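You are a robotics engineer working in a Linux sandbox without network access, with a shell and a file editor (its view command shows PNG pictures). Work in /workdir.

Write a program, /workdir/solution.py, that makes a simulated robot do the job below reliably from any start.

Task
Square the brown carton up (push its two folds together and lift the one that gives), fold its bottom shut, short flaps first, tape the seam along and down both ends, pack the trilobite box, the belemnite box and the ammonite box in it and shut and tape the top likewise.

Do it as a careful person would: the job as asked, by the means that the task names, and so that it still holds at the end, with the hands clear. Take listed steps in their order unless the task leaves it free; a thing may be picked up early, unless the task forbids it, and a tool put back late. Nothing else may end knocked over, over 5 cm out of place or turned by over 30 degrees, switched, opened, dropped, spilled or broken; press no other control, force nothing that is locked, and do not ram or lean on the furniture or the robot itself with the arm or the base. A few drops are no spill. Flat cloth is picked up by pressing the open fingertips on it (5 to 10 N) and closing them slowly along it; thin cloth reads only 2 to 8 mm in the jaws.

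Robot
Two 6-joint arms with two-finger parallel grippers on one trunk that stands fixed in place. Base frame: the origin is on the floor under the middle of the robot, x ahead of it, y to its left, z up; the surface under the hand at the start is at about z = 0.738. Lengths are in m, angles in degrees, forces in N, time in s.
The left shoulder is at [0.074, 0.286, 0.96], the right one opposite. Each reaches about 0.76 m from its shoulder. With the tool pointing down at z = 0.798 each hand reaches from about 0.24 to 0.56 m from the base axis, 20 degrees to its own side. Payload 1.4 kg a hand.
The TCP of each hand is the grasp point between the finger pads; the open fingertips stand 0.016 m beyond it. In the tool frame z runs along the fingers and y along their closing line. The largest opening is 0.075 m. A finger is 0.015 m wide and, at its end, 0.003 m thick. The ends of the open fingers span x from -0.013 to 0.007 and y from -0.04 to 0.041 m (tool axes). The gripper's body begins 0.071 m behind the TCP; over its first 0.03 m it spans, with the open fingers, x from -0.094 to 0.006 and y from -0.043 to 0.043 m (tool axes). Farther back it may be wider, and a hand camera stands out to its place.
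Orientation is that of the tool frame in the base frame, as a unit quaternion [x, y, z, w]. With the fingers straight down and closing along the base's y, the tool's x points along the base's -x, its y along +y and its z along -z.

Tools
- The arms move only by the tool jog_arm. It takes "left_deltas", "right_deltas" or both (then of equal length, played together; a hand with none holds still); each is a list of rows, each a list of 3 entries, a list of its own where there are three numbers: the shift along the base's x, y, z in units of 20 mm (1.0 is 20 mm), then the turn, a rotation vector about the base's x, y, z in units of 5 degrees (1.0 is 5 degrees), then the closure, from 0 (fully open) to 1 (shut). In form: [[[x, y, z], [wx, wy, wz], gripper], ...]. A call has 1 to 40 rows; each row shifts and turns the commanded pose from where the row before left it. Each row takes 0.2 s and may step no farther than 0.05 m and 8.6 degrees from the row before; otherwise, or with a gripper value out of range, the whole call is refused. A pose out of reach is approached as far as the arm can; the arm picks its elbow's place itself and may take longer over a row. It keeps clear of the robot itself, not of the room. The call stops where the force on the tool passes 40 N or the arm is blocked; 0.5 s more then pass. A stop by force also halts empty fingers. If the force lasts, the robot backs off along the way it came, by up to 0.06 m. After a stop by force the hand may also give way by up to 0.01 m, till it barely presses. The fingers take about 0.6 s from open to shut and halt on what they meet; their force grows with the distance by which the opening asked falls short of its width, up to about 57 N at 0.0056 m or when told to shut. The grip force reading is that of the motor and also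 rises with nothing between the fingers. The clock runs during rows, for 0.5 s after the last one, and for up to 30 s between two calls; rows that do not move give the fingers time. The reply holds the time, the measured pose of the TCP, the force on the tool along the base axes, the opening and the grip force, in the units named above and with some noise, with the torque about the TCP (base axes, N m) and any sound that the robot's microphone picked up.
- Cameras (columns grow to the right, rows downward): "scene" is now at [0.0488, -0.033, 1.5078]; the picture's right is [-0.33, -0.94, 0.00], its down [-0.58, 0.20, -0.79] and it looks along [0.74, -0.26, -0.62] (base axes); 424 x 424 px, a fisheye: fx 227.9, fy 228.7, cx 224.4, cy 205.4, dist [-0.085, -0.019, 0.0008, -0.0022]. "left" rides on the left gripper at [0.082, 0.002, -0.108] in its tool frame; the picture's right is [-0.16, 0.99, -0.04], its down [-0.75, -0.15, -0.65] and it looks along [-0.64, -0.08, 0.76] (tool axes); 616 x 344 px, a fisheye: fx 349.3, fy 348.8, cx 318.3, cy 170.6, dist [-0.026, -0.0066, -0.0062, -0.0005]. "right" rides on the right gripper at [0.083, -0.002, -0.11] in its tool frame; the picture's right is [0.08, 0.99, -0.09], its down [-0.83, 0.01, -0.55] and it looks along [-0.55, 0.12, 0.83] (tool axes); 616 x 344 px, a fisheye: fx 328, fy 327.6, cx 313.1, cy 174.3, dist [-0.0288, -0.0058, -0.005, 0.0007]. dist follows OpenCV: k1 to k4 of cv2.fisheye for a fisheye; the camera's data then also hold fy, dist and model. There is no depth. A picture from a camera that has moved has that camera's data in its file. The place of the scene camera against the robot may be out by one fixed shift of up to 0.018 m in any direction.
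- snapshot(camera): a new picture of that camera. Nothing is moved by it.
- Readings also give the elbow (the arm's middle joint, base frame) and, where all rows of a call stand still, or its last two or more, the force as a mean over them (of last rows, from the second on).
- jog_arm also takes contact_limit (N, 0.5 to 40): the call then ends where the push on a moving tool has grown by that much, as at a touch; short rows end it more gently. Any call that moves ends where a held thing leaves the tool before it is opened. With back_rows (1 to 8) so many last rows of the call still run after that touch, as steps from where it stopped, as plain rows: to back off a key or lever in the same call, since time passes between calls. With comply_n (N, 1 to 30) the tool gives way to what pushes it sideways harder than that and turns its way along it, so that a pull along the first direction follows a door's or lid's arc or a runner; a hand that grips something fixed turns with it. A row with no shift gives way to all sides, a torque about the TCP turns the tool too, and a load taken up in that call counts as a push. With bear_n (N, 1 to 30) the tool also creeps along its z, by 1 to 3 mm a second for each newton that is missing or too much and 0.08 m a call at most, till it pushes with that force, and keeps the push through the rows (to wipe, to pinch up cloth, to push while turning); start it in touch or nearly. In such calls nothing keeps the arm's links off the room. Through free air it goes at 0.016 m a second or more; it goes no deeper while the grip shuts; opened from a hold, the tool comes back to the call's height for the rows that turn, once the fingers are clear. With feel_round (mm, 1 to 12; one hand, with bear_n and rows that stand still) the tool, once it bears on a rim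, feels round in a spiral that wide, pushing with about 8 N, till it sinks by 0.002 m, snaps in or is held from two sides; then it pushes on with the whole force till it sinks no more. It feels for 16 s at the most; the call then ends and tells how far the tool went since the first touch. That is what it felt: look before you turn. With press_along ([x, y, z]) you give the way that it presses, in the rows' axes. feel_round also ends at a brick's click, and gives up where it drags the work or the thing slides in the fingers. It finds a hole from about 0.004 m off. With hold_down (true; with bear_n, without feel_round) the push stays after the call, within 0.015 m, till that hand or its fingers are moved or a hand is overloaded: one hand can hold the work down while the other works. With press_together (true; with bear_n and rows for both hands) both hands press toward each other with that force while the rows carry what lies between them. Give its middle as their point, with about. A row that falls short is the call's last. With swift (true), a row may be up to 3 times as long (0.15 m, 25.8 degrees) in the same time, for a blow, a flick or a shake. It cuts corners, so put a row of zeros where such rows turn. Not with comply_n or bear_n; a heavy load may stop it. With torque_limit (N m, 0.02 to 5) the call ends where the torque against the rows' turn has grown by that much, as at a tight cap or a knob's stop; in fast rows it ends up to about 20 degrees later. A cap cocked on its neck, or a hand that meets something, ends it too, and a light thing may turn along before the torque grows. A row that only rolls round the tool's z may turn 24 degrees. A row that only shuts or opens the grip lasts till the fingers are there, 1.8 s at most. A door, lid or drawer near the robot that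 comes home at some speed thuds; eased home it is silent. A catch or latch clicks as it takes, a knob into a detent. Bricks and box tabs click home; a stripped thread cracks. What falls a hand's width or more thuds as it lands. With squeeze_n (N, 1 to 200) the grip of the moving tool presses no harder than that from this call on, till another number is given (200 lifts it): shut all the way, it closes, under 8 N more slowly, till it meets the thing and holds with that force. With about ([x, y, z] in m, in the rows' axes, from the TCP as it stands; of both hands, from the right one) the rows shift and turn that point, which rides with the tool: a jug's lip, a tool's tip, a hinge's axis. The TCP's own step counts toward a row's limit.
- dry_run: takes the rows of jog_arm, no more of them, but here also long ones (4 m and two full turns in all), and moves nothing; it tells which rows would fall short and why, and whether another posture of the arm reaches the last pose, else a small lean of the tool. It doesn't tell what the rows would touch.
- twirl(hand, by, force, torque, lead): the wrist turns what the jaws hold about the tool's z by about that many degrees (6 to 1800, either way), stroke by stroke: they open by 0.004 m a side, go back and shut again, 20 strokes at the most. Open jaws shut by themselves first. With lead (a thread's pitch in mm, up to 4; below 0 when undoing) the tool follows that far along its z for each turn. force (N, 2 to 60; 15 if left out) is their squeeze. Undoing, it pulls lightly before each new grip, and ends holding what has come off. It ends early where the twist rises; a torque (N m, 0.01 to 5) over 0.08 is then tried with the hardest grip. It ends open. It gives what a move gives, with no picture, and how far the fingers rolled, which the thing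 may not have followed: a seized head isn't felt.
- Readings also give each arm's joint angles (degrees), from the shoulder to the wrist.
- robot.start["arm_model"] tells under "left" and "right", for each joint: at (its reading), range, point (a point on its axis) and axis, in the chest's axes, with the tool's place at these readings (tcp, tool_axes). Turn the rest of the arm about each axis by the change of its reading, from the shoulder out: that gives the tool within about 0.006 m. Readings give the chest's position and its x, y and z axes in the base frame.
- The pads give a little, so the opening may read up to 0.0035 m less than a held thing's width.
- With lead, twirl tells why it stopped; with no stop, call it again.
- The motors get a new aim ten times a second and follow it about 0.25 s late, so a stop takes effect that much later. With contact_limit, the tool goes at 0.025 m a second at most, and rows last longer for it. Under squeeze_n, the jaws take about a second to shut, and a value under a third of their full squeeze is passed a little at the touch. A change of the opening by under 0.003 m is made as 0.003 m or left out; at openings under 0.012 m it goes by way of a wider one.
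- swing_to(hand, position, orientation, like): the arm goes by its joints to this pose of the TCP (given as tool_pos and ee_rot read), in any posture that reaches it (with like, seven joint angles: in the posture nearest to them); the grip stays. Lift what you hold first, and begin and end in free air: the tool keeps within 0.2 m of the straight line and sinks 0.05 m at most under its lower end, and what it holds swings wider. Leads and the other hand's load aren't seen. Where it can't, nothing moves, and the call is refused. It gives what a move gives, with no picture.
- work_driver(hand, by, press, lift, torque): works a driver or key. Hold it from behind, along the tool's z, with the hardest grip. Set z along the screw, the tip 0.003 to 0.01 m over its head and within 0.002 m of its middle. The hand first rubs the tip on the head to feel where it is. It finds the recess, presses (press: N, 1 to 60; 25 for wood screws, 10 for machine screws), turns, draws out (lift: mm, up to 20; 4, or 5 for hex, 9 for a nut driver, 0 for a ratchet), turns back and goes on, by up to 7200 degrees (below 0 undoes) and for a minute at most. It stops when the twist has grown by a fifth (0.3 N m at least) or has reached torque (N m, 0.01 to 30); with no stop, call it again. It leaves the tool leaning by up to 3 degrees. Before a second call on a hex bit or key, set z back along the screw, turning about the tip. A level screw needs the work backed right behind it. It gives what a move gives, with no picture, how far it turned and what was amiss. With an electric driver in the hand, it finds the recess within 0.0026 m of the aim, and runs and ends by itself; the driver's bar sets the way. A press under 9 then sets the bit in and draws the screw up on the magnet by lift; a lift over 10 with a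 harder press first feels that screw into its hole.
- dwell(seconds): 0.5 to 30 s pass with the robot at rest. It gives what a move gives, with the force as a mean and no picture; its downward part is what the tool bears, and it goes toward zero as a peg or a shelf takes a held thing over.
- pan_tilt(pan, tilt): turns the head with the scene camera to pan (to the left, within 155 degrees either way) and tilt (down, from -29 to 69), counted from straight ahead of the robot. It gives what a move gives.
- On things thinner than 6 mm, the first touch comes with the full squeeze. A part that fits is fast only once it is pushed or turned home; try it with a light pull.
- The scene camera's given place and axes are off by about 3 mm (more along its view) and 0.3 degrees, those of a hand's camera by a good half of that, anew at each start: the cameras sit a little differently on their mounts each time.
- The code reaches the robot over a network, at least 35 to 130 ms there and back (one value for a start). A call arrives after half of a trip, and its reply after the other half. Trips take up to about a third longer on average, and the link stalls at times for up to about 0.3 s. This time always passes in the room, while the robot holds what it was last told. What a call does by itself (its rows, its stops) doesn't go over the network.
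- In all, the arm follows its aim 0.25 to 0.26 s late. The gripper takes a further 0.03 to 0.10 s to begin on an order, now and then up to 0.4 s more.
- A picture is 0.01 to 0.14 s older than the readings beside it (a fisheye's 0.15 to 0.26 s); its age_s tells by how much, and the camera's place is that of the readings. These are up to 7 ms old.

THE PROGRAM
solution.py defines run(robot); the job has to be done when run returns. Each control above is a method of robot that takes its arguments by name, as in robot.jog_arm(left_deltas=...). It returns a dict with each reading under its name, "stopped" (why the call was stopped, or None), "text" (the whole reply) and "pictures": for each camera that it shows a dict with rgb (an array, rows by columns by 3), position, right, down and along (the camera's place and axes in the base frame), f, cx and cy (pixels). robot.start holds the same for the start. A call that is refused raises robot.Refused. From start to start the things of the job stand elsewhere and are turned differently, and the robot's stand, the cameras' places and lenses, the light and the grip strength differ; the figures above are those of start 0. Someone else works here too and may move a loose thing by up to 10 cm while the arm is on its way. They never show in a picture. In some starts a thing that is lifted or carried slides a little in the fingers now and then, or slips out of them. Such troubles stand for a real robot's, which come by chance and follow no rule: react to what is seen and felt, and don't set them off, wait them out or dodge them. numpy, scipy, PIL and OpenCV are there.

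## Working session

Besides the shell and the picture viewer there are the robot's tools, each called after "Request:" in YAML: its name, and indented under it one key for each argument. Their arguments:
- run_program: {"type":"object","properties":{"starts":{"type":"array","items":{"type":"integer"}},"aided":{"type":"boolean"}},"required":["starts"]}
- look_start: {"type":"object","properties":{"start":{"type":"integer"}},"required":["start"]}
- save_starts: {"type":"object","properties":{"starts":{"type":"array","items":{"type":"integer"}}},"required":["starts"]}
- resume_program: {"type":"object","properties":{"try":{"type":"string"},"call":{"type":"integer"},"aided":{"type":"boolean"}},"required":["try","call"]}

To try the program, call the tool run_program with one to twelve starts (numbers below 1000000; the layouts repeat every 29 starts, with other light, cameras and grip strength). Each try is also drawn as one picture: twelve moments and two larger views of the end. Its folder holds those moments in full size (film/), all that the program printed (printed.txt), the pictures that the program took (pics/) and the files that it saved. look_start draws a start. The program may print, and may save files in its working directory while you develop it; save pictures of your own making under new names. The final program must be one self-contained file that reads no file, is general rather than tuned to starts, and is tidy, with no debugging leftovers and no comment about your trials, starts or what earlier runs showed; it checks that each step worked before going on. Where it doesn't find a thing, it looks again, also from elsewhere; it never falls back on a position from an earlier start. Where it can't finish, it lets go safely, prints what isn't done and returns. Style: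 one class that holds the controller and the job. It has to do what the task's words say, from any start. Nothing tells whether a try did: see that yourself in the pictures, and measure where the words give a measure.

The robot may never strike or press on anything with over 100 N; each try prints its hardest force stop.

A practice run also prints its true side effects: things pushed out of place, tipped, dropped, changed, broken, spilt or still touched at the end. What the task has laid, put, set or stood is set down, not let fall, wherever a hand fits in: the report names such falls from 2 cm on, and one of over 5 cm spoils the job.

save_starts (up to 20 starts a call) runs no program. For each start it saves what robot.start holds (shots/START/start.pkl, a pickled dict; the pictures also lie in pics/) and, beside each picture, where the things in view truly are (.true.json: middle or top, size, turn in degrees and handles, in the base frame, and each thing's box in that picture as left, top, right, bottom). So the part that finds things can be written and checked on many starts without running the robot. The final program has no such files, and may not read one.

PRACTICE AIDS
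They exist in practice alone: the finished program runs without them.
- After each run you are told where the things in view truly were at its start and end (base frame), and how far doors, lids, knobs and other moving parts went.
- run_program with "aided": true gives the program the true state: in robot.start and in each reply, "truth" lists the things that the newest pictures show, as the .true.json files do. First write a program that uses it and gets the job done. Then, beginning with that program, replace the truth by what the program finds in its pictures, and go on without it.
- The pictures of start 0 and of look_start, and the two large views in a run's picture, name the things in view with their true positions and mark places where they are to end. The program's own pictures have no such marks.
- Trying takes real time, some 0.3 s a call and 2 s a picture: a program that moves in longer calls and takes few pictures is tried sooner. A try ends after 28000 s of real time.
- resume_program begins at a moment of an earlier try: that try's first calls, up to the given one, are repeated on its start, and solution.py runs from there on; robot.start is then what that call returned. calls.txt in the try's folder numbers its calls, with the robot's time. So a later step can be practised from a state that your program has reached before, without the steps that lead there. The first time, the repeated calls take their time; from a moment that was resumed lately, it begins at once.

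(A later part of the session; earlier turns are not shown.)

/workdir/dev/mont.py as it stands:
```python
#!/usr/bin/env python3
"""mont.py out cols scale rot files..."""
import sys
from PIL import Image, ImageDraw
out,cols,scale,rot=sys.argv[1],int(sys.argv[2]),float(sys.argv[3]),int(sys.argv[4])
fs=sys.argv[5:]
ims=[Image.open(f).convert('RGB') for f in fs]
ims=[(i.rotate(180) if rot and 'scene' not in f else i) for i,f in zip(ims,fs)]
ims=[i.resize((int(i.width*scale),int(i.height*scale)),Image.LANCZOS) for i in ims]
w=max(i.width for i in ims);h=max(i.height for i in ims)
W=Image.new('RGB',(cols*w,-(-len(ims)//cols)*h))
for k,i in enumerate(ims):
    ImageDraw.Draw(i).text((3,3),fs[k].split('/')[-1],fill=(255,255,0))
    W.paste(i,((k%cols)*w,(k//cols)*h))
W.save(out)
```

View /tmp/a.png

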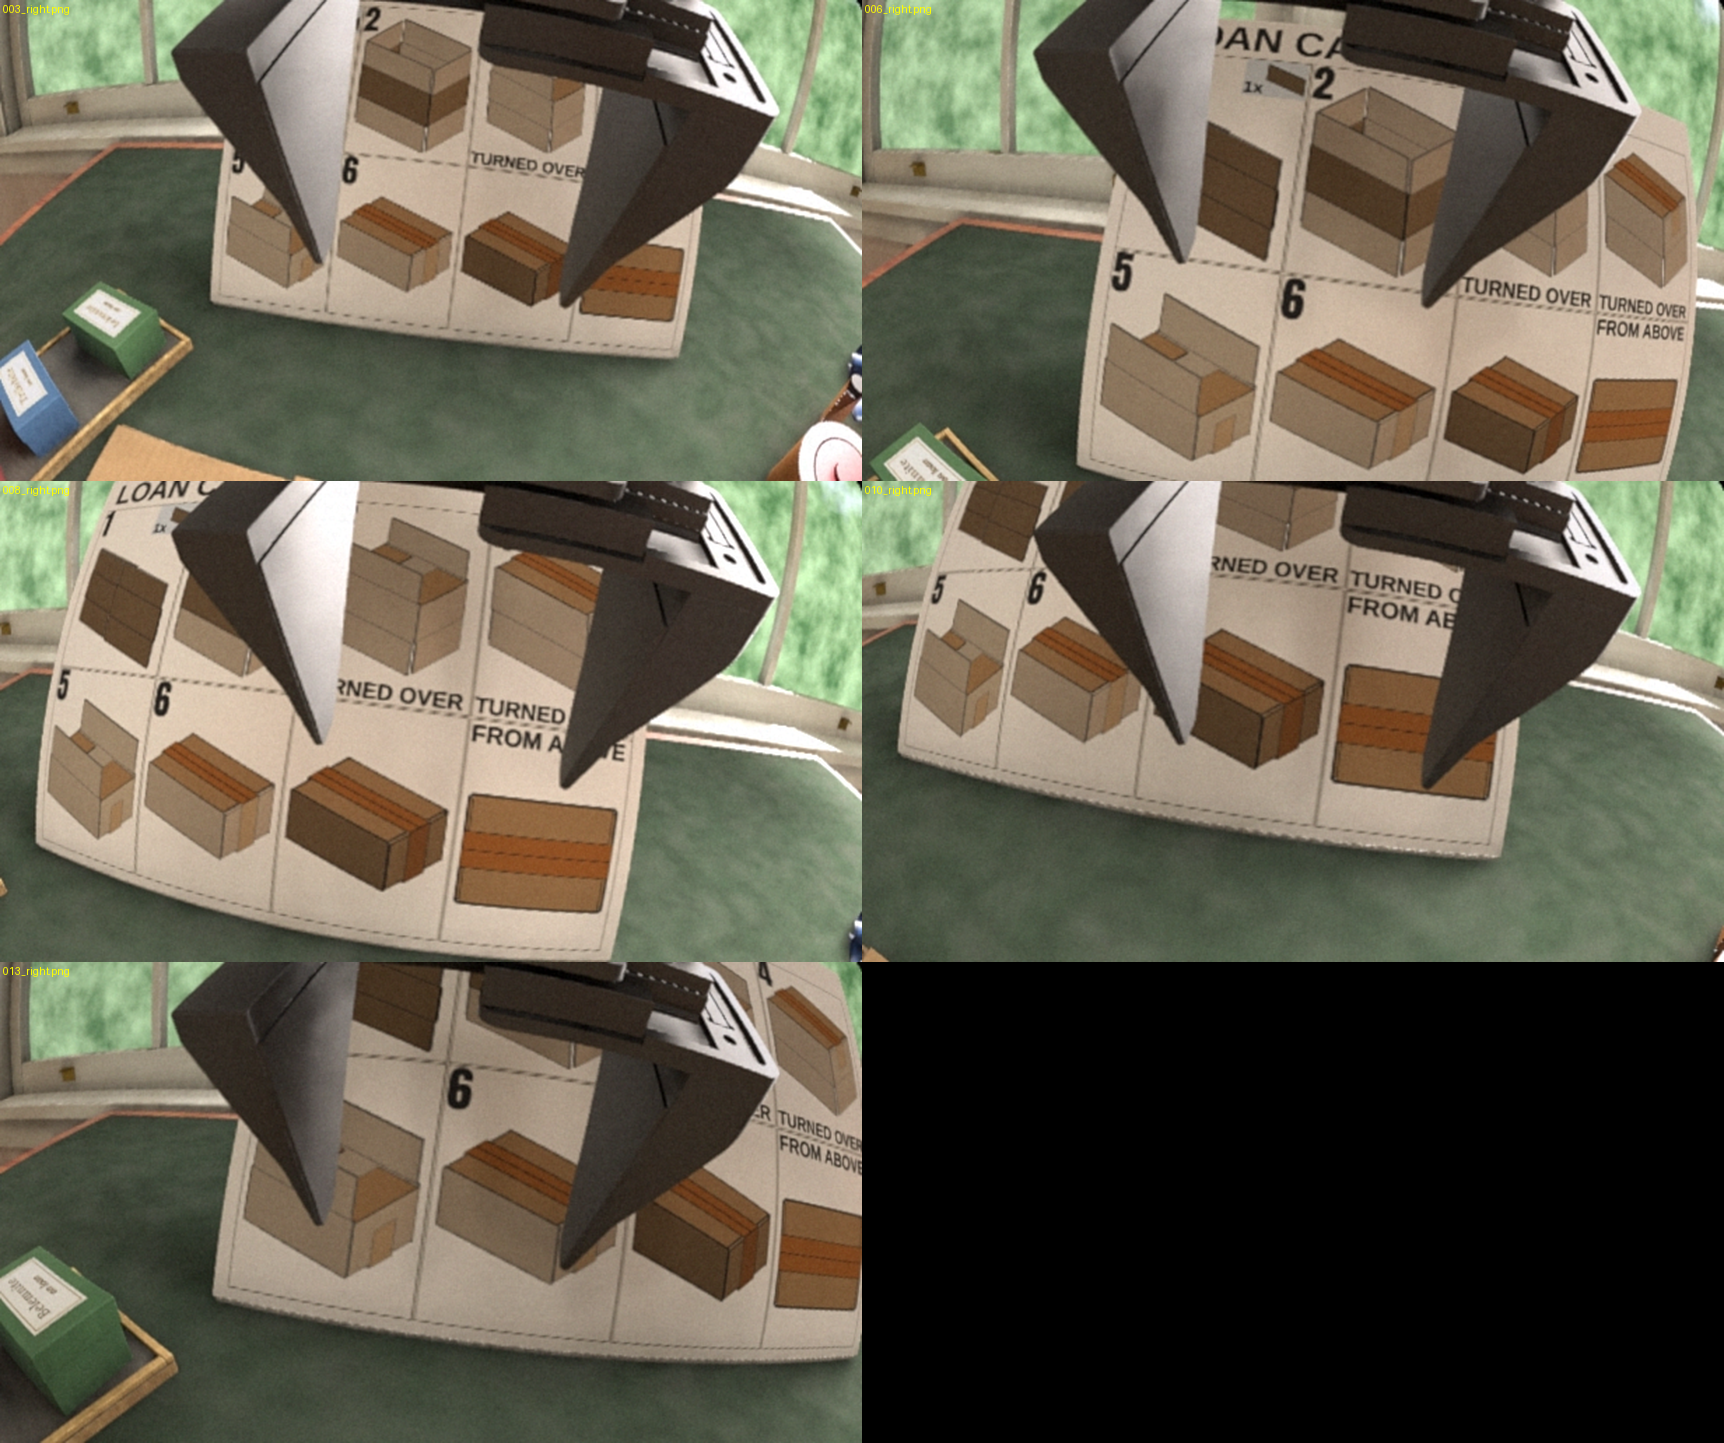

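View /tmp/b.png

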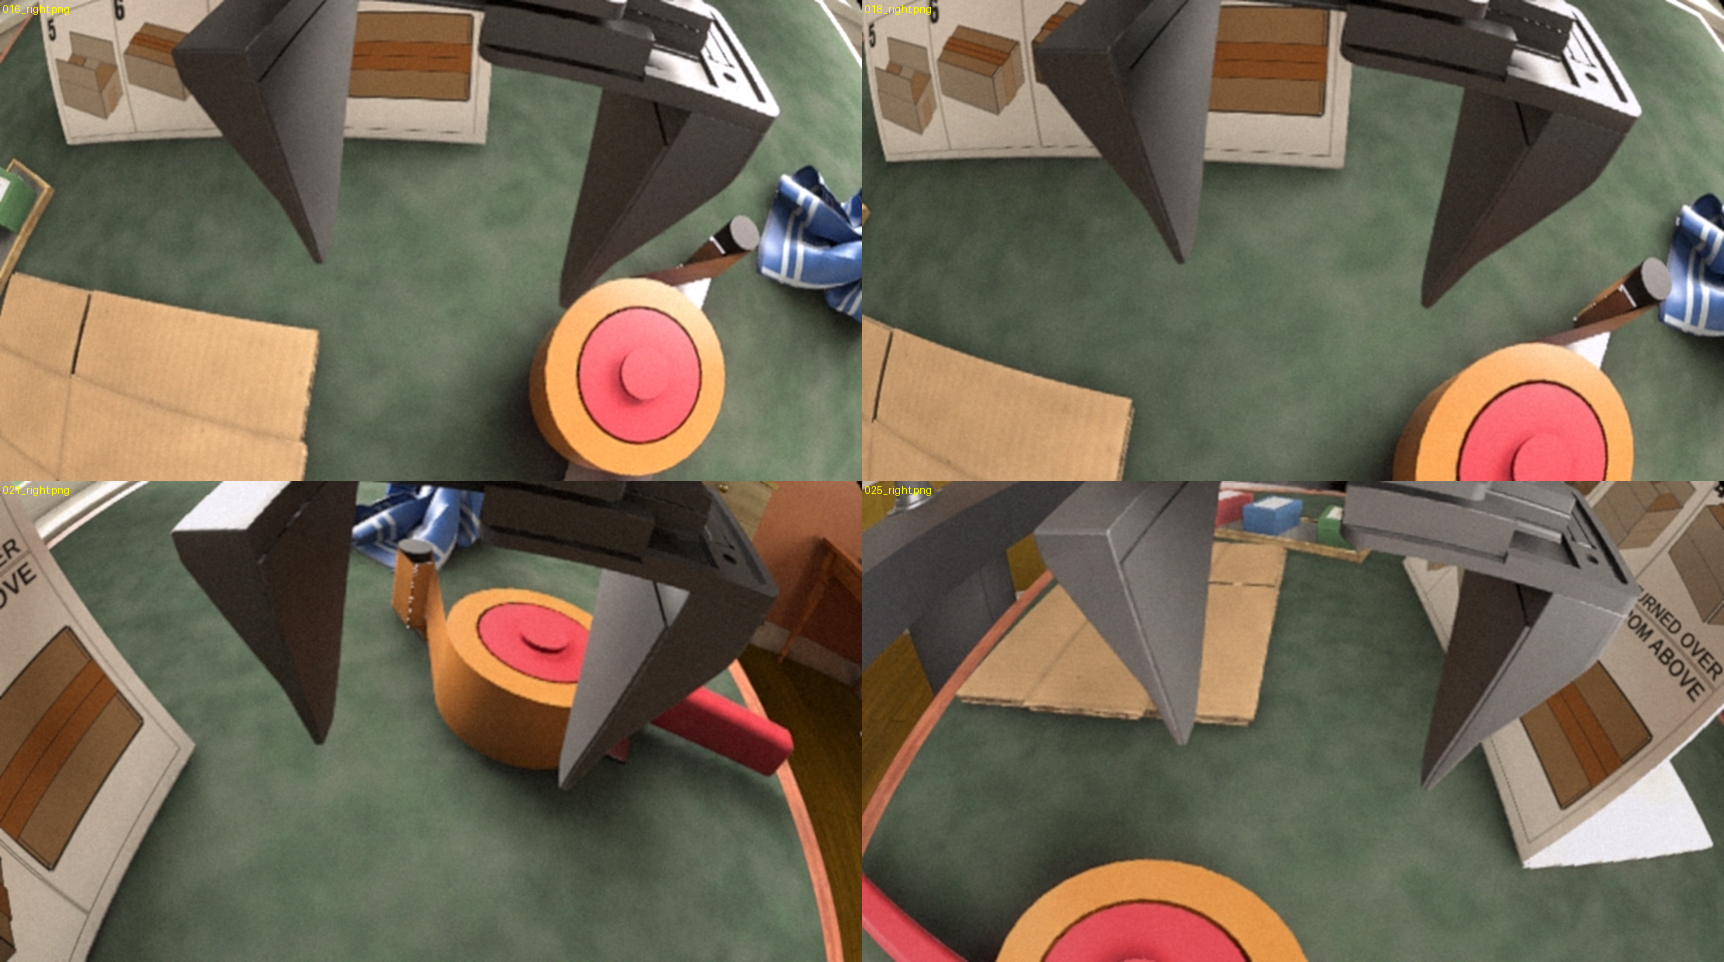

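```bash
cd /workdir
cat > dev/base.py <<'EOF'
import numpy as np, json, time, pickle, os
import cv2
from scipy.spatial.transform import Rotation as Rot
A=np.array
def E(ax,a): return Rot.from_euler(ax,a,degrees=True)
DOWN=Rot.from_quat([0,1,0,0])
def unit(v):
    v=np.asarray(v,float); return v/np.linalg.norm(v)
def frame(z,x=None,y=None):
    z=unit(z)
    if x is not None:
        x=unit(A(x,float)-np.dot(x,z)*z); y=np.cross(z,x)
    else:
        y=unit(A(y,float)-np.dot(y,z)*z); x=np.cross(y,z)
    return Rot.from_matrix(np.column_stack([x,y,z]))
class Cam:
    def __init__(s,d):
        s.p=A(d['position'],float); s.R=Rot.from_matrix(np.column_stack([d['right'],d['down'],d['along']])).as_matrix()
        s.f=A([d['f'],d['fy']]); s.c=A([d['cx'],d['cy']]); s.k=A(d['dist']); s.rgb=d.get('rgb')
    def proj(s,P):
        q=(np.asarray(P,float)-s.p)@s.R
        r=np.hypot(q[...,0],q[...,1])+1e-12; t=np.arctan2(r,q[...,2]); t2=t*t
        d=t*(1+t2*(s.k[0]+t2*(s.k[1]+t2*(s.k[2]+t2*s.k[3]))))
        return q[...,:2]*(d/r)[...,None]*s.f+s.c
    def ray(s,uv):
        m=(np.asarray(uv,float)-s.c)/s.f; d=np.linalg.norm(m,axis=-1)+1e-12; t=d.copy()
        for _ in range(12):
            t2=t*t; t=np.minimum(d/(1+t2*(s.k[0]+t2*(s.k[1]+t2*(s.k[2]+t2*s.k[3])))),1.4)
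        v=np.concatenate([m*(np.sin(t)/d)[...,None],np.cos(t)[...,None]],-1)
        return v@s.R.T
    def onz(s,uv,z):
        r=s.ray(uv); return s.p+r*((z-s.p[2])/r[...,2])[...,None]
class Arm:
    IDX=[0,1,3,4,5,6]
    def __init__(s,m,chest=(0,0,0.96)):
        I=s.IDX
        s.at=A(m['at'])[I]; s.rng=A(m['range'])[I]; s.pt=A(m['point'])[I]+chest; s.ax=A([unit(m['axis'][i]) for i in I])
        s.tcp=A(m['tcp'])+chest; s.R0=Rot.from_matrix(A(m['tool_axes']).T).as_matrix()
    def fk(s,q,full=False):
        R=np.eye(3); t=np.zeros(3); P=[];X=[]
        for i in range(6):
            P.append(R@s.pt[i]+t); X.append(R@s.ax[i])
            Ri=cv2.Rodrigues(s.ax[i]*np.radians(q[i]-s.at[i]))[0]
            t=t+R@(s.pt[i]-Ri@s.pt[i]); R=R@Ri
        p=R@s.tcp+t
        return (p,R@s.R0,A(P),A(X)) if full else (p,R@s.R0)
    def ik(s,p,R,q0=None,it=40):
        q=A(s.at if q0 is None else q0,float); R=R.as_matrix()
        for _ in range(it):
            pc,Rc,P,X=s.fk(q,True)
            e=np.r_[p-pc,0.2*cv2.Rodrigues(R@Rc.T)[0].ravel()]
            if np.linalg.norm(e)<1e-4: break
            J=np.vstack([np.cross(X,pc-P).T,0.2*X.T])
            dq=np.degrees(np.linalg.solve(J.T@J+1e-4*np.eye(6),J.T@e))
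            q=np.clip(q+dq*min(1,25/np.abs(dq).max()),s.rng[:,0],s.rng[:,1])
        return q,np.linalg.norm(e)
def r3(v,n=3): return np.round(np.asarray(v,float),n).tolist()
class Dev:
    def __init__(s,robot,state=None):
        s.robot=robot; s.last=robot.start; s.truth={}; s.n=0
        s.logf=open('log.txt','w'); s.rec=[]
        s.cmd={h:s.pose(h) for h in ('left','right')}
        s.g={h:float(np.clip(1-s.last[h+'_grip_width']/0.075,0,1)) for h in ('left','right')}
        if state: s.__dict__.update(state)
        s.note(robot.start,False)
    def state(s): return dict(cmd=s.cmd,g=s.g,n=s.n,truth=s.truth)
    def log(s,*a): print(*a,file=s.logf,flush=True)
    def note(s,r,count=True):
        s.n+=count
        if 'left_tool_pos' in r: s.last=r
        for t in r.get('truth') or []: s.truth[t['name']]=t
        return r
    def pose(s,h): return A(s.last[h+'_tool_pos']),Rot.from_quat(s.last[h+'_ee_rot'])
    def q(s,h): return A(s.last[h+'_joint angles'])[Arm.IDX]
    def rep(s,h):
        p,R=s.pose(h); c,C=s.cmd[h]; r=s.last
        return f"{h[0]} p{r3(p)} e{r3((p-c)*1000,0)} r{r3((R*C.inv()).as_rotvec(degrees=True),0)} F{r[h+'_ft_force']} T{r[h+'_ft_torque']} w{r[h+'_grip_width']} q{r3(s.q(h),0)}".replace('.0,',',').replace('.0]',']').replace(', ',',')
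    def path(s,paths,g=None,**kw):
        """paths: hand -> list of (p,R) one per row"""
        n=max(len(v) for v in paths.values())
        if g: s.g.update(g)
        for i0 in range(0,n,40):
            a={}
            for h,P in paths.items():
                P=(list(P)+[P[-1]]*n)[i0:min(n,i0+40)]
                p0,R0=s.cmd[h]; rows=[]
                for p,R in P:
                    rows.append([((A(p)-p0)/0.02).tolist(),((R*R0.inv()).as_rotvec(degrees=True)/5).tolist(),s.g[h]]); p0,R0=A(p,float),R
                a[h+'_deltas']=rows; s.cmd[h]=(p0,R0)
            r=s.note(s.robot.jog_arm(**a,**kw))
            extra={k:v for k,v in r.items() if not k.startswith(('left_','right_','chest','head','left joints','right joints')) and k not in('t','text','truth','pictures') and v}
            s.log(s.n,f"t{r['t']}",' | '.join(s.rep(h) for h in paths),extra or '')
            if r['stopped']:
                for h in paths: s.cmd[h]=s.pose(h)
                return r
        return r
    def line(s,a,b,n):
        w=(b[1]*a[1].inv()).as_rotvec()
        return [(a[0]+(A(b[0])-a[0])*i/n,Rot.from_rotvec(w*i/n)*a[1]) for i in range(1,n+1)]
    def go2(s,T,v=0.03,w=7,g=None,**kw):
        T={h:(A(t[0],float) if t[0] is not None else s.cmd[h][0],t[1] if t[1] is not None else s.cmd[h][1]) for h,t in T.items()}
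        n=max(int(max(1,np.ceil(np.linalg.norm(t[0]-s.cmd[h][0])/v),np.ceil(np.degrees((t[1]*s.cmd[h][1].inv()).magnitude())/w))) for h,t in T.items())
        return s.path({h:s.line(s.cmd[h],t,n) for h,t in T.items()},g,**kw)
    def go(s,h,p=None,R=None,g=None,**kw): return s.go2({h:(p,R)},g=None if g is None else {h:g},**kw)
    def by(s,h,d,**kw): return s.go(h,s.cmd[h][0]+A(d),**kw)
    def grip(s,h,g,**kw): return s.go(h,g=g,**kw)
    def snap(s,c,tag=''):
        r=s.note(s.robot.snapshot(camera=c)); d=r['pictures'][c]
        s.rec.append(dict(n=s.n,cam=c,tag=tag,pic=d,truth=r.get('truth'),last={k:v for k,v in s.last.items() if k not in('pictures','text','truth')}))
        cv2.imwrite(f'v{s.n:03d}_{c}{"_"+tag if tag else ""}.png',d['rgb'][...,::-1])
        return Cam(d)
    def head(s,pan,tilt): s.note(s.robot.pan_tilt(pan=pan,tilt=tilt))
    def dwell(s,t): return s.note(s.robot.dwell(seconds=t))
    def carton(s,tag=''):
        T={t['name']:t for t in s.rec[-1]['truth']}; c=T.get('brown carton',{})
        s.log('  #',s.n,tag,c.get('centre'),c.get('yaw'),c.get('tilt'),{''.join(w[0] for w in k.split()[2:]):t['now'] for k,t in sorted(T.items()) if 'now' in t},[ (k,t) for k,t in T.items() if 'tape' in k and k!='red tape gun'])
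    def mark(s,name):
        s.dwell(0.5); pickle.dump(s.state(),open(f'state_{s.n}.pkl','wb')); s.log('MARK',name,s.n)
    def done(s): pickle.dump(s.rec,open('rec.pkl','wb'))
EOF
cat > dev/mk.sh <<'EOF'
#!/bin/bash
# mk.sh : experiment body on stdin -> solution.py
cd /workdir; (cat dev/base.py; cat) > solution.py; python3 -c "import ast;ast.parse(open('solution.py').read())"
EOF
chmod +x dev/mk.sh
dev/mk.sh <<'EOF'
def run(robot):
    d=Dev(robot)
    d.log(os.getcwd(),os.listdir('.'),os.path.exists('/workdir/dev/base.py'))
    d.go('left',[0.3,0.4,0.98],DOWN)
    d.head(-15,60)
    c=Cam(robot.start['pictures']['right']); p,R=d.pose('right')
    cp=R.inv().apply(c.p-p); cv=R.inv().apply(c.ray([313,70.]))
    def look(T,R,dist):
        d.go('right',A(T)-R.apply(cp+cv*dist),R); d.dwell(0.5); d.snap('right')
    H=[0.52,-0.49,0.765]
    d.go('right',[0.45,-0.42,0.92],DOWN)
    look(H,E('y',14)*DOWN,0.16)
    look([0.44,-0.47,0.765],E('y',14)*DOWN,0.19)
    look([0.35,-0.45,0.765],E('y',14)*DOWN,0.19)
    d.by('right',[0.05,0,0.03])
    look([0.42,-0.44,0.765],E('z',80)*E('y',14)*DOWN,0.26)
    look(H,E('z',80)*E('y',14)*DOWN,0.16)
    look(H,E('z',80)*E('y',-15)*DOWN,0.21)
    look([0.42,-0.46,0.765],E('z',70)*E('y',-25)*DOWN,0.2)
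    d.go('right',[0.45,-0.45,0.9],DOWN)
    look(H,E('z',25)*E('y',-35)*DOWN,0.15)
    d.go('right',[0.45,-0.45,0.9],DOWN)
    look(H,E('z',-100)*E('y',14)*DOWN,0.17)
    look(H,E('z',-100)*E('y',-25)*DOWN,0.14)
    look(H,E('z',-125)*E('y',-5)*DOWN,0.16)
    d.go('right',[0.45,-0.45,0.9],DOWN)
    d.go('right',[0.3,-0.65,0.95],DOWN)
    d.snap('scene')
    d.done()
EOF
```

```text
(no output)
```

Request:
run_program:
  starts: [1]
  aided: true

```text
start 1: the program ran to its end; ended at 51 s after 42 calls; force stops 0; side effects: none; picture: runs/005_start1/film.png
truly, at the start (base frame, m): brown carton middle [0.326, 0.002, 0.735], turned -88.0 degrees; trilobite box middle [0.413, 0.177, 0.759], turned 69.0 degrees; brown carton inside top [0.287, 0.001, 0.806], turned -88.0 degrees; belemnite box middle [0.506, 0.15, 0.759], turned 80.0 degrees; ammonite box middle [0.336, 0.209, 0.759], turned -120.0 degrees; brown carton front bottom flap middle [0.245, 0.0, 0.735], turned to 0.0 degrees (shut 90.0, open 0.0); brown carton left bottom flap middle [0.248, 0.03, 0.741], turned to 0.0 degrees (shut 90.0, open 0.0); brown carton back bottom flap middle [0.249, -0.14, 0.743], turned to 0.0 degrees (shut 90.0, open 0.0); brown carton left wall middle [0.325, 0.032, 0.741], turned to 2.0 degrees (shut 90.0, open 0.0); brown carton back wall middle [0.33, -0.138, 0.743], turned to 178.0 degrees (shut 90.0, open 0.0); brown carton front top flap middle [0.408, 0.004, 0.735], turned to 0.0 degrees (shut 90.0, open 0.0); brown carton left top flap middle [0.403, 0.034, 0.741], turned to 0.0 degrees (shut 90.0, open 0.0); brown carton back top flap middle [0.411, -0.135, 0.743], turned to 0.0 degrees (shut 90.0, open 0.0); loan board middle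 [0.42, 0.18, 0.738], turned -106.0 degrees; carton leaflet middle [0.691, -0.106, 0.865], turned -87.0 degrees; red tape gun middle [0.401, -0.421, 0.762], turned -10.0 degrees
truly, at the end (base frame, m): brown carton middle [0.326, 0.002, 0.735], turned -88.0 degrees; trilobite box middle [0.413, 0.177, 0.759], turned 69.0 degrees; brown carton inside top [0.287, 0.001, 0.806], turned -88.0 degrees; belemnite box middle [0.506, 0.15, 0.759], turned 80.0 degrees; ammonite box middle [0.336, 0.209, 0.759], turned -120.0 degrees; loan board middle [0.42, 0.18, 0.738], turned -106.0 degrees; red tape gun middle [0.401, -0.421, 0.762], turned -10.0 degrees; polishing cloth middle [0.554, -0.671, 0.76], its own corners [[0.537, -0.658, 0.734], [0.586, -0.76, 0.741], [0.571, -0.609, 0.785], [0.563, -0.551, 0.734]], 19% lying open; brown carton left wall middle [0.325, 0.032, 0.741], turned to 2.0 degrees (shut 90.0, open 0.0); brown carton left bottom flap middle [0.248, 0.03, 0.741], turned to 0.0 degrees (shut 90.0, open 0.0); brown carton left top flap middle [0.403, 0.034, 0.741], turned to 0.0 degrees (shut 90.0, open 0.0)
truly, parts that move: brown carton front bottom flap turns from 90 (shut) to 0 (open) degrees: 0 at the start, 0 to 0 on the way, 0 at the end; brown carton left bottom flap turns from 90 (shut) to 0 (open) degrees: 0 at the start, 0 to 0 on the way, 0 at the end; brown carton back bottom flap turns from 90 (shut) to 0 (open) degrees: 0 at the start, 0 to 0 on the way, 0 at the end; brown carton left wall turns from 90 (shut) to 0 (open) degrees: 2 at the start, 2 to 2 on the way, 2 at the end; brown carton back wall turns from 90 (shut) to 0 (open) degrees: 178 at the start, 178 to 178 on the way, 178 at the end; brown carton front top flap turns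 from 90 (shut) to 0 (open) degrees: 0 at the start, 0 to 0 on the way, 0 at the end; brown carton left top flap turns from 90 (shut) to 0 (open) degrees: 0 at the start, 0 to 0 on the way, 0 at the end; brown carton back top flap turns from 90 (shut) to 0 (open) degrees: 0 at the start, 0 to 0 on the way, 0 at the end
```

```bash
cd /workdir/runs/005_start1; ls; cat log.txt; python3 /workdir/dev/mont.py /tmp/a.png 3 1 1 v*right.png
```

```text
calls.txt
film
film.png
log.txt
pics
printed.txt
rec.pkl
solution.py
v006_right.png
v009_right.png
v012_right.png
v016_right.png
v019_right.png
v022_right.png
v025_right.png
v029_right.png
v033_right.png
v036_right.png
v039_right.png
v042_scene.png
/workdir/runs/005_start1 ['log.txt', '.link', 'solution.py', 'printed.txt', 'pics'] True
1 t1.6 l p[0.299,0.399,0.98] e[-1,-1,-0] r[0,-0,1] F[-3.1,-1.7,-2] T[-0.02,-0.04,0.03] w0.075 q[-19,6,99,75,90,-18] 
3 t6.6 r p[0.454,-0.421,0.922] e[4,-1,2] r[-1,-2,-1] F[-5.5,1.4,-1.7] T[0,0,-0.03] w0.075 q[-15,42,61,76,90,-14] 
4 t7.6 r p[0.485,-0.435,0.885] e[-72,56,84] r[0,-11,-0] F[-5,2.8,-1.1] T[0.03,-0.04,-0.06] w0.075 q[-16,60,36,86,90,-16] {'right hand out of reach, approached as far as the arm can': 'row 2 (row 2: joint 4 at its end (1 is at the shoulder); short by 0.009 m and 1.0 degrees)'}
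7 t9.9 r p[0.396,-0.416,0.912] e[-80,56,81] r[1,-9,-0] F[3.8,-0.3,1.5] T[0.07,0.04,-0.03] w0.075 q[-17,34,76,75,91,-16] 
10 t12.3 r p[0.306,-0.399,0.915] e[-80,53,83] r[1,-9,-0] F[2.9,-1.6,0.9] T[0.01,-0.04,-0.02] w0.075 q[-19,14,105,66,91,-18] 
13 t14.4 r p[0.361,-0.404,0.945] e[-75,48,84] r[-0,-13,0] F[-3.9,1,-0.7] T[0.03,-0.03,0.05] w0.075 q[-16,21,88,73,91,-17] 
14 t17.3 r p[0.357,-0.359,0.982] e[-73,51,81] r[10,-2,-2] F[3.9,-0.6,0.9] T[0.04,-0.09,0] w0.075 q[-1,8,96,76,93,-79] 
17 t20.0 r p[0.44,-0.4,0.886] e[-87,53,85] r[11,-1,-0] F[-4.3,0.5,-0.2] T[0.03,0.06,-0.09] w0.075 q[-7,30,89,62,93,-86] 
20 t22.7 r p[0.441,-0.454,0.945] e[-80,48,88] r[8,-2,-1] F[-4.9,2.8,-2.1] T[-0.06,0,-0.05] w0.075 q[-26,34,67,84,67,-106] 
23 t25.2 r p[0.333,-0.427,0.927] e[-82,53,80] r[10,-1,-0] F[2,-2,0.9] T[0.02,0.09,-0.03] w0.075 q[-35,15,101,76,58,-108] 
26 t29.1 r p[0.374,-0.4,0.984] e[-76,50,84] r[0,-12,2] F[-3.6,0.8,-1.8] T[-0.01,-0.02,0.04] w0.075 q[-17,11,90,67,86,-19] 
27 t31.0 r p[0.443,-0.438,0.898] e[-82,51,86] r[4,-7,-2] F[0.2,0.6,2] T[-0.04,0.09,-0.05] w0.075 q[-29,14,113,23,57,-43] 
30 t34.1 r p[0.379,-0.4,0.985] e[-71,50,85] r[-0,-13,1] F[-4.1,1.1,-2.5] T[0.03,-0.04,0.06] w0.075 q[-17,11,90,66,86,-18] 
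31 t37.7 r p[0.432,-0.473,0.9] e[-81,54,89] r[-11,1,2] F[-2.9,2.2,-1.2] T[-0.03,0.03,0.07] w0.075 q[-32,37,75,70,87,67] 
34 t40.7 r p[0.438,-0.456,0.879] e[-78,54,77] r[-8,3,1] F[4,0.3,-0.4] T[0.06,0.03,-0.02] w0.075 q[-15,32,87,59,124,84] 
37 t43.4 r p[0.424,-0.456,0.886] e[-82,53,74] r[-9,8,1] F[-1.3,0.5,-2] T[-0.02,0.02,0.06] w0.075 q[-23,32,84,69,106,102] 
40 t48.7 r p[0.373,-0.401,0.974] e[-77,49,74] r[-0,-9,-2] F[1.2,0,-2.6] T[-0.02,-0.03,-0.05] w0.075 q[-17,14,90,68,88,-14] 
41 t51.0 r p[0.219,-0.599,1.034] e[-81,51,84] r[-2,-10,-2] F[-1.7,3.1,-3] T[-0.03,0,-0.01] w0.075 q[-60,15,74,84,82,-58] 
```

View /tmp/a.png

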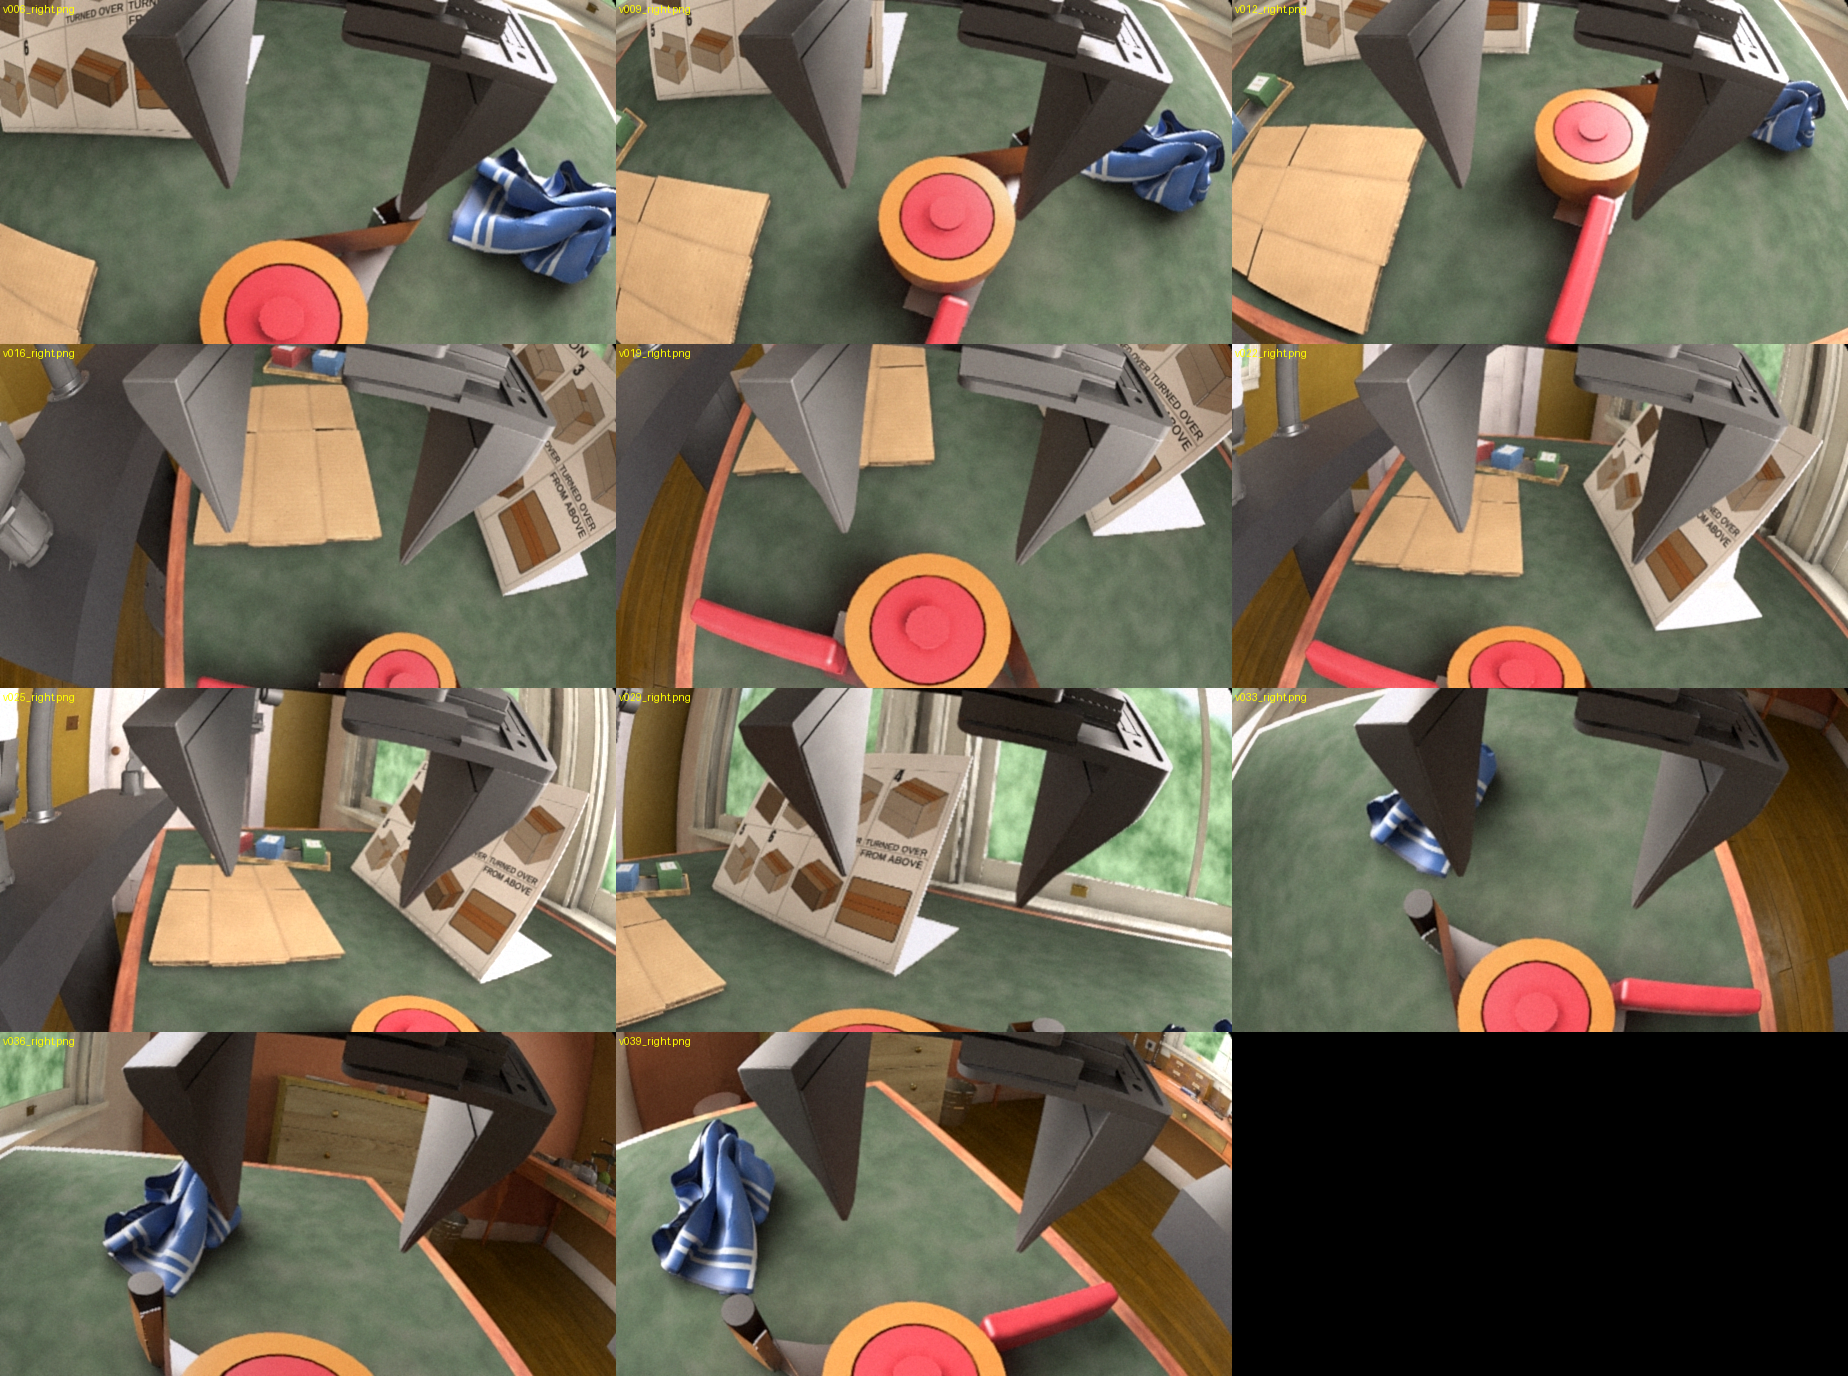

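```bash
cd /workdir; python3 - <<'EOF'
import re
s=open('dev/base.py').read()
s=s.replace("            if r['stopped']:\n","            if r['stopped'] or any('out of reach' in k for k in r):\n")
open('dev/base.py','w').write(s)
EOF
cat > dev/viz.py <<'EOF'
import sys; sys.path.insert(0,'/workdir/dev')
from base import *
def ortho(cam,o,u,v,W,H,res,grid=0.02):
    """plane picture: o at the middle, u to the right, v up"""
    xs=(np.arange(W)-W/2)*res; ys=-(np.arange(H)-H/2)*res
    P=A(o)+xs[None,:,None]*A(u)+ys[:,None,None]*A(v)
    m=cam.proj(P).astype(np.float32)
    im=cv2.remap(cam.rgb,m[...,0],m[...,1],cv2.INTER_CUBIC)
    if grid:
        for k in range(-40,41):
            x=int(round(W/2+k*grid/res)); y=int(round(H/2-k*grid/res))
            if 0<=x<W: im[::4,x]=(0,255,255); cv2.putText(im,str(int(round(k*grid*1000))),(x+1,10),0,0.35,(255,255,0))
            if 0<=y<H: im[y,::4]=(0,255,255); cv2.putText(im,str(int(round(k*grid*1000))),(1,y-2),0,0.35,(255,255,0))
    return im
def save(f,im): cv2.imwrite(f,np.ascontiguousarray(im[...,::-1]))
def tile(ims,cols):
    h=max(i.shape[0] for i in ims); w=max(i.shape[1] for i in ims)
    W=np.zeros((-(-len(ims)//cols)*h,cols*w,3),np.uint8)
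    for k,i in enumerate(ims): W[k//cols*h:k//cols*h+i.shape[0],k%cols*w:k%cols*w+i.shape[1]]=i
    return W
EOF
python3 - <<'EOF'
import sys; sys.path.insert(0,'/workdir/dev')
from viz import *
R=pickle.load(open('runs/005_start1/rec.pkl','rb'))
u=E('z',-10).apply([1,0,0]); v=E('z',-10).apply([0,1,0])
ims=[ortho(Cam(R[i]['pic']),[0.401,-0.421,z],u,v,760,400,0.0005) for i,z in [(8,0.787),(1,0.787),(11,0.787),(4,0.775)]]
save('/tmp/a.png',tile(ims,2))
EOF
```

```text
(no output)
```

View /tmp/a.png

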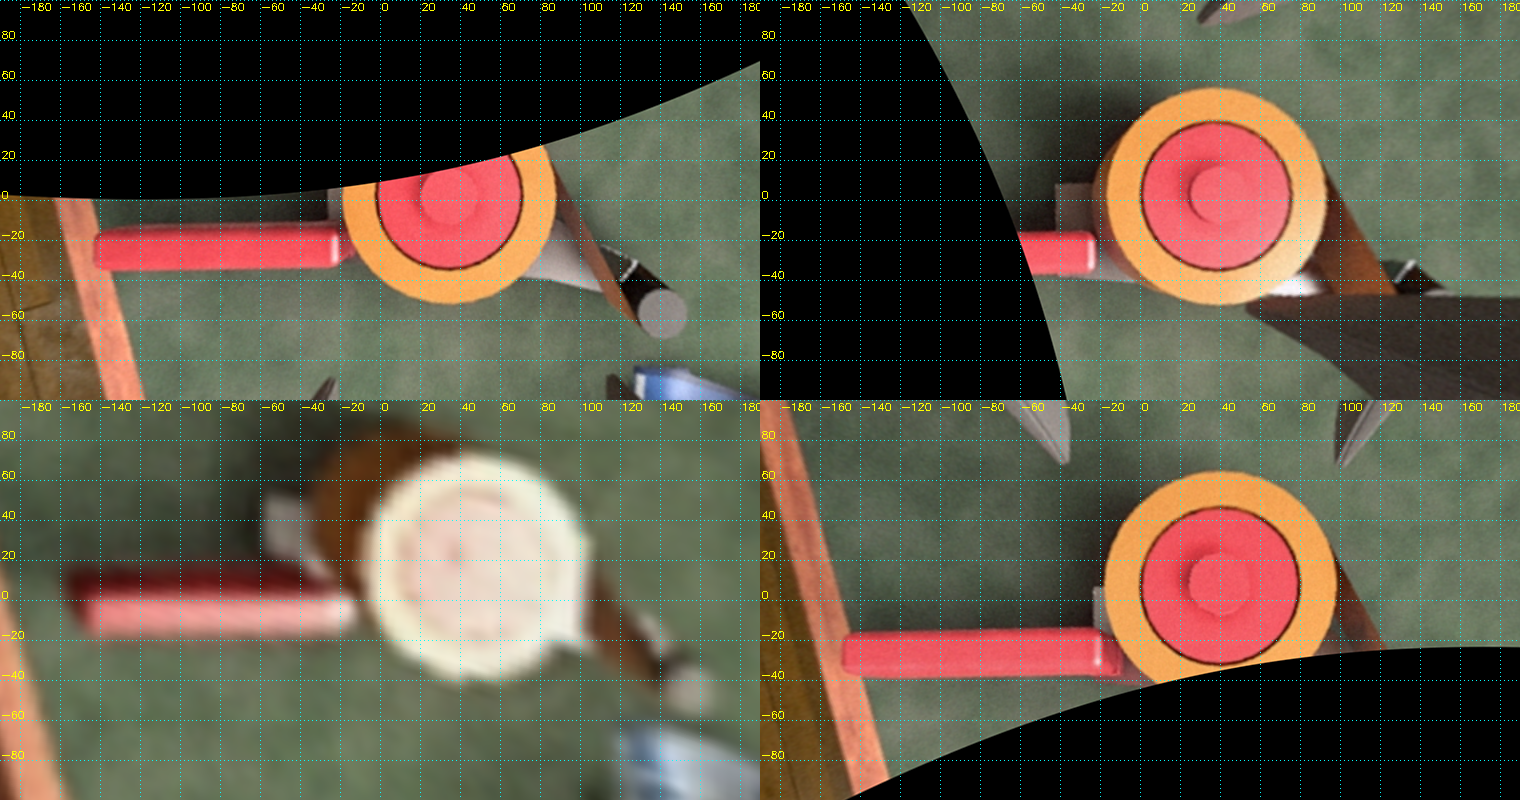

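```bash
cd /workdir; dev/mk.sh <<'EOF'
def run(robot):
    d=Dev(robot)
    d.head(-10,60)
    G=d.truth['red tape gun']; Rg=E('z',G['yaw']); c=A(G['centre'])
    P=c+Rg.apply([-0.052,-0.0175,-0.004])
    d.go('right',P+[0,0,0.12],Rg*DOWN)
    d.go('right',P+[0,0,0.03]); e=d.cmd['right'][0]-d.pose('right')[0]
    d.go('right',P+e*[1,1,0],v=0.01); d.snap('right')
    d.grip('right',1); d.snap('right')
    d.by('right',[0,0,0.12],v=0.01); d.snap('right'); d.snap('scene'); d.log(d.truth['red tape gun'])
    d.mark('lifted')
    d.go('right',[0.33,-0.2,0.86],E('z',70)*DOWN); d.snap('scene'); d.log(d.truth['red tape gun'])
    c=Cam(robot.start['pictures']['left']); p,R=d.pose('left')
    cp=R.inv().apply(c.p-p); cv=R.inv().apply(c.ray([313,80.]))
    def look(T,R,dist):
        d.go('left',A(T)-R.apply(cp+cv*dist),R); d.dwell(0.5); d.snap('left')
    G=d.truth['red tape gun']; H=A(G['centre'])+E('z',G['yaw']).apply([0.135,-0.04,0])
    look(H,E('z',-30)*DOWN,0.2)
    look(H,E('z',-60)*E('y',10)*DOWN,0.19)
    look(H,E('z',-90)*E('y',-35)*DOWN,0.2)
    look(H,E('z',-110)*E('y',-55)*DOWN,0.19)
    d.go('left',[0.35,0.15,1.0],E('z',-30)*DOWN)
    d.go('right',[0.36,-0.2,0.97],E('z',70)*DOWN)
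    d.go('right',[0.36,-0.2,0.97],E('z',90)*E('x',60)*DOWN); d.snap('scene'); d.log(d.truth['red tape gun']); d.snap('right')
    p,R=d.pose('right'); H=p+R.apply([-0.187,-0.025,0])
    look(H,E('z',-50)*E('y',-40)*DOWN,0.2)
    look(H,E('z',-60)*E('y',-70)*DOWN,0.16)
    look(H,E('z',-30)*E('y',-80)*DOWN,0.15)
    d.done()
EOF
```

```text
(no output)
```

Request:
run_program:
  starts: [1]
  aided: true

```text
start 1: the program ran to its end; ended at 38 s after 39 calls; force stops 0; side effects: none; picture: runs/006_start1/film.png
truly, at the start (base frame, m): brown carton middle [0.326, 0.002, 0.735], turned -88.0 degrees; trilobite box middle [0.413, 0.177, 0.759], turned 69.0 degrees; brown carton inside top [0.287, 0.001, 0.806], turned -88.0 degrees; belemnite box middle [0.506, 0.15, 0.759], turned 80.0 degrees; ammonite box middle [0.336, 0.209, 0.759], turned -120.0 degrees; brown carton front bottom flap middle [0.245, 0.0, 0.735], turned to 0.0 degrees (shut 90.0, open 0.0); brown carton left bottom flap middle [0.248, 0.03, 0.741], turned to 0.0 degrees (shut 90.0, open 0.0); brown carton back bottom flap middle [0.249, -0.14, 0.743], turned to 0.0 degrees (shut 90.0, open 0.0); brown carton left wall middle [0.325, 0.032, 0.741], turned to 2.0 degrees (shut 90.0, open 0.0); brown carton back wall middle [0.33, -0.138, 0.743], turned to 178.0 degrees (shut 90.0, open 0.0); brown carton front top flap middle [0.408, 0.004, 0.735], turned to 0.0 degrees (shut 90.0, open 0.0); brown carton left top flap middle [0.403, 0.034, 0.741], turned to 0.0 degrees (shut 90.0, open 0.0); brown carton back top flap middle [0.411, -0.135, 0.743], turned to 0.0 degrees (shut 90.0, open 0.0); loan board middle [0.42, 0.18, 0.738], turned -106.0 degrees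; carton leaflet middle [0.691, -0.106, 0.865], turned -87.0 degrees; red tape gun middle [0.401, -0.421, 0.762], turned -10.0 degrees
truly, at the end (base frame, m): trilobite box middle [0.413, 0.177, 0.759], turned 69.0 degrees; brown carton inside top [0.287, 0.001, 0.806], turned -88.0 degrees; ammonite box middle [0.336, 0.209, 0.759], turned -120.0 degrees; brown carton back wall middle [0.33, -0.138, 0.743], turned to 178.0 degrees (shut 90.0, open 0.0); brown carton left top flap middle [0.403, 0.034, 0.741], turned to 0.0 degrees (shut 90.0, open 0.0); brown carton right top flap middle [0.408, -0.166, 0.737], turned to -0.0 degrees (shut 90.0, open 0.0); brown carton back top flap middle [0.411, -0.135, 0.743], turned to 0.0 degrees (shut 90.0, open 0.0); brown carton front top flap middle [0.408, 0.004, 0.735], turned to 0.0 degrees (shut 90.0, open 0.0); brown carton left wall middle [0.325, 0.032, 0.741], turned to 2.0 degrees (shut 90.0, open 0.0); brown carton back bottom flap middle [0.249, -0.14, 0.743], turned to 0.0 degrees (shut 90.0, open 0.0); red tape gun middle [0.421, -0.378, 0.762], turned 9.0 degrees; brown carton left bottom flap middle [0.248, 0.03, 0.741], turned to 0.0 degrees (shut 90.0, open 0.0); brown carton front bottom flap middle [0.245, 0.0, 0.735], turned to 0.0 degrees (shut 90.0, open 0.0); loan board middle [0.42, 0.18, 0.738], turned -106.0 degrees; carton leaflet middle [0.691, -0.106, 0.865], turned -87.0 degrees
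truly, parts that move: brown carton front bottom flap turns from 90 (shut) to 0 (open) degrees: 0 at the start, 0 to 0 on the way, 0 at the end; brown carton left bottom flap turns from 90 (shut) to 0 (open) degrees: 0 at the start, 0 to 0 on the way, 0 at the end; brown carton back bottom flap turns from 90 (shut) to 0 (open) degrees: 0 at the start, 0 to 0 on the way, 0 at the end; brown carton left wall turns from 90 (shut) to 0 (open) degrees: 2 at the start, 2 to 2 on the way, 2 at the end; brown carton back wall turns from 90 (shut) to 0 (open) degrees: 178 at the start, 178 to 178 on the way, 178 at the end; brown carton front top flap turns from 90 (shut) to 0 (open) degrees: 0 at the start, 0 to 0 on the way, 0 at the end; brown carton left top flap turns from 90 (shut) to 0 (open) degrees: 0 at the start, 0 to 0 on the way, 0 at the end; brown carton back top flap turns from 90 (shut) to 0 (open) degrees: 0 at the start, 0 to 0 on the way, 0 at the end
```

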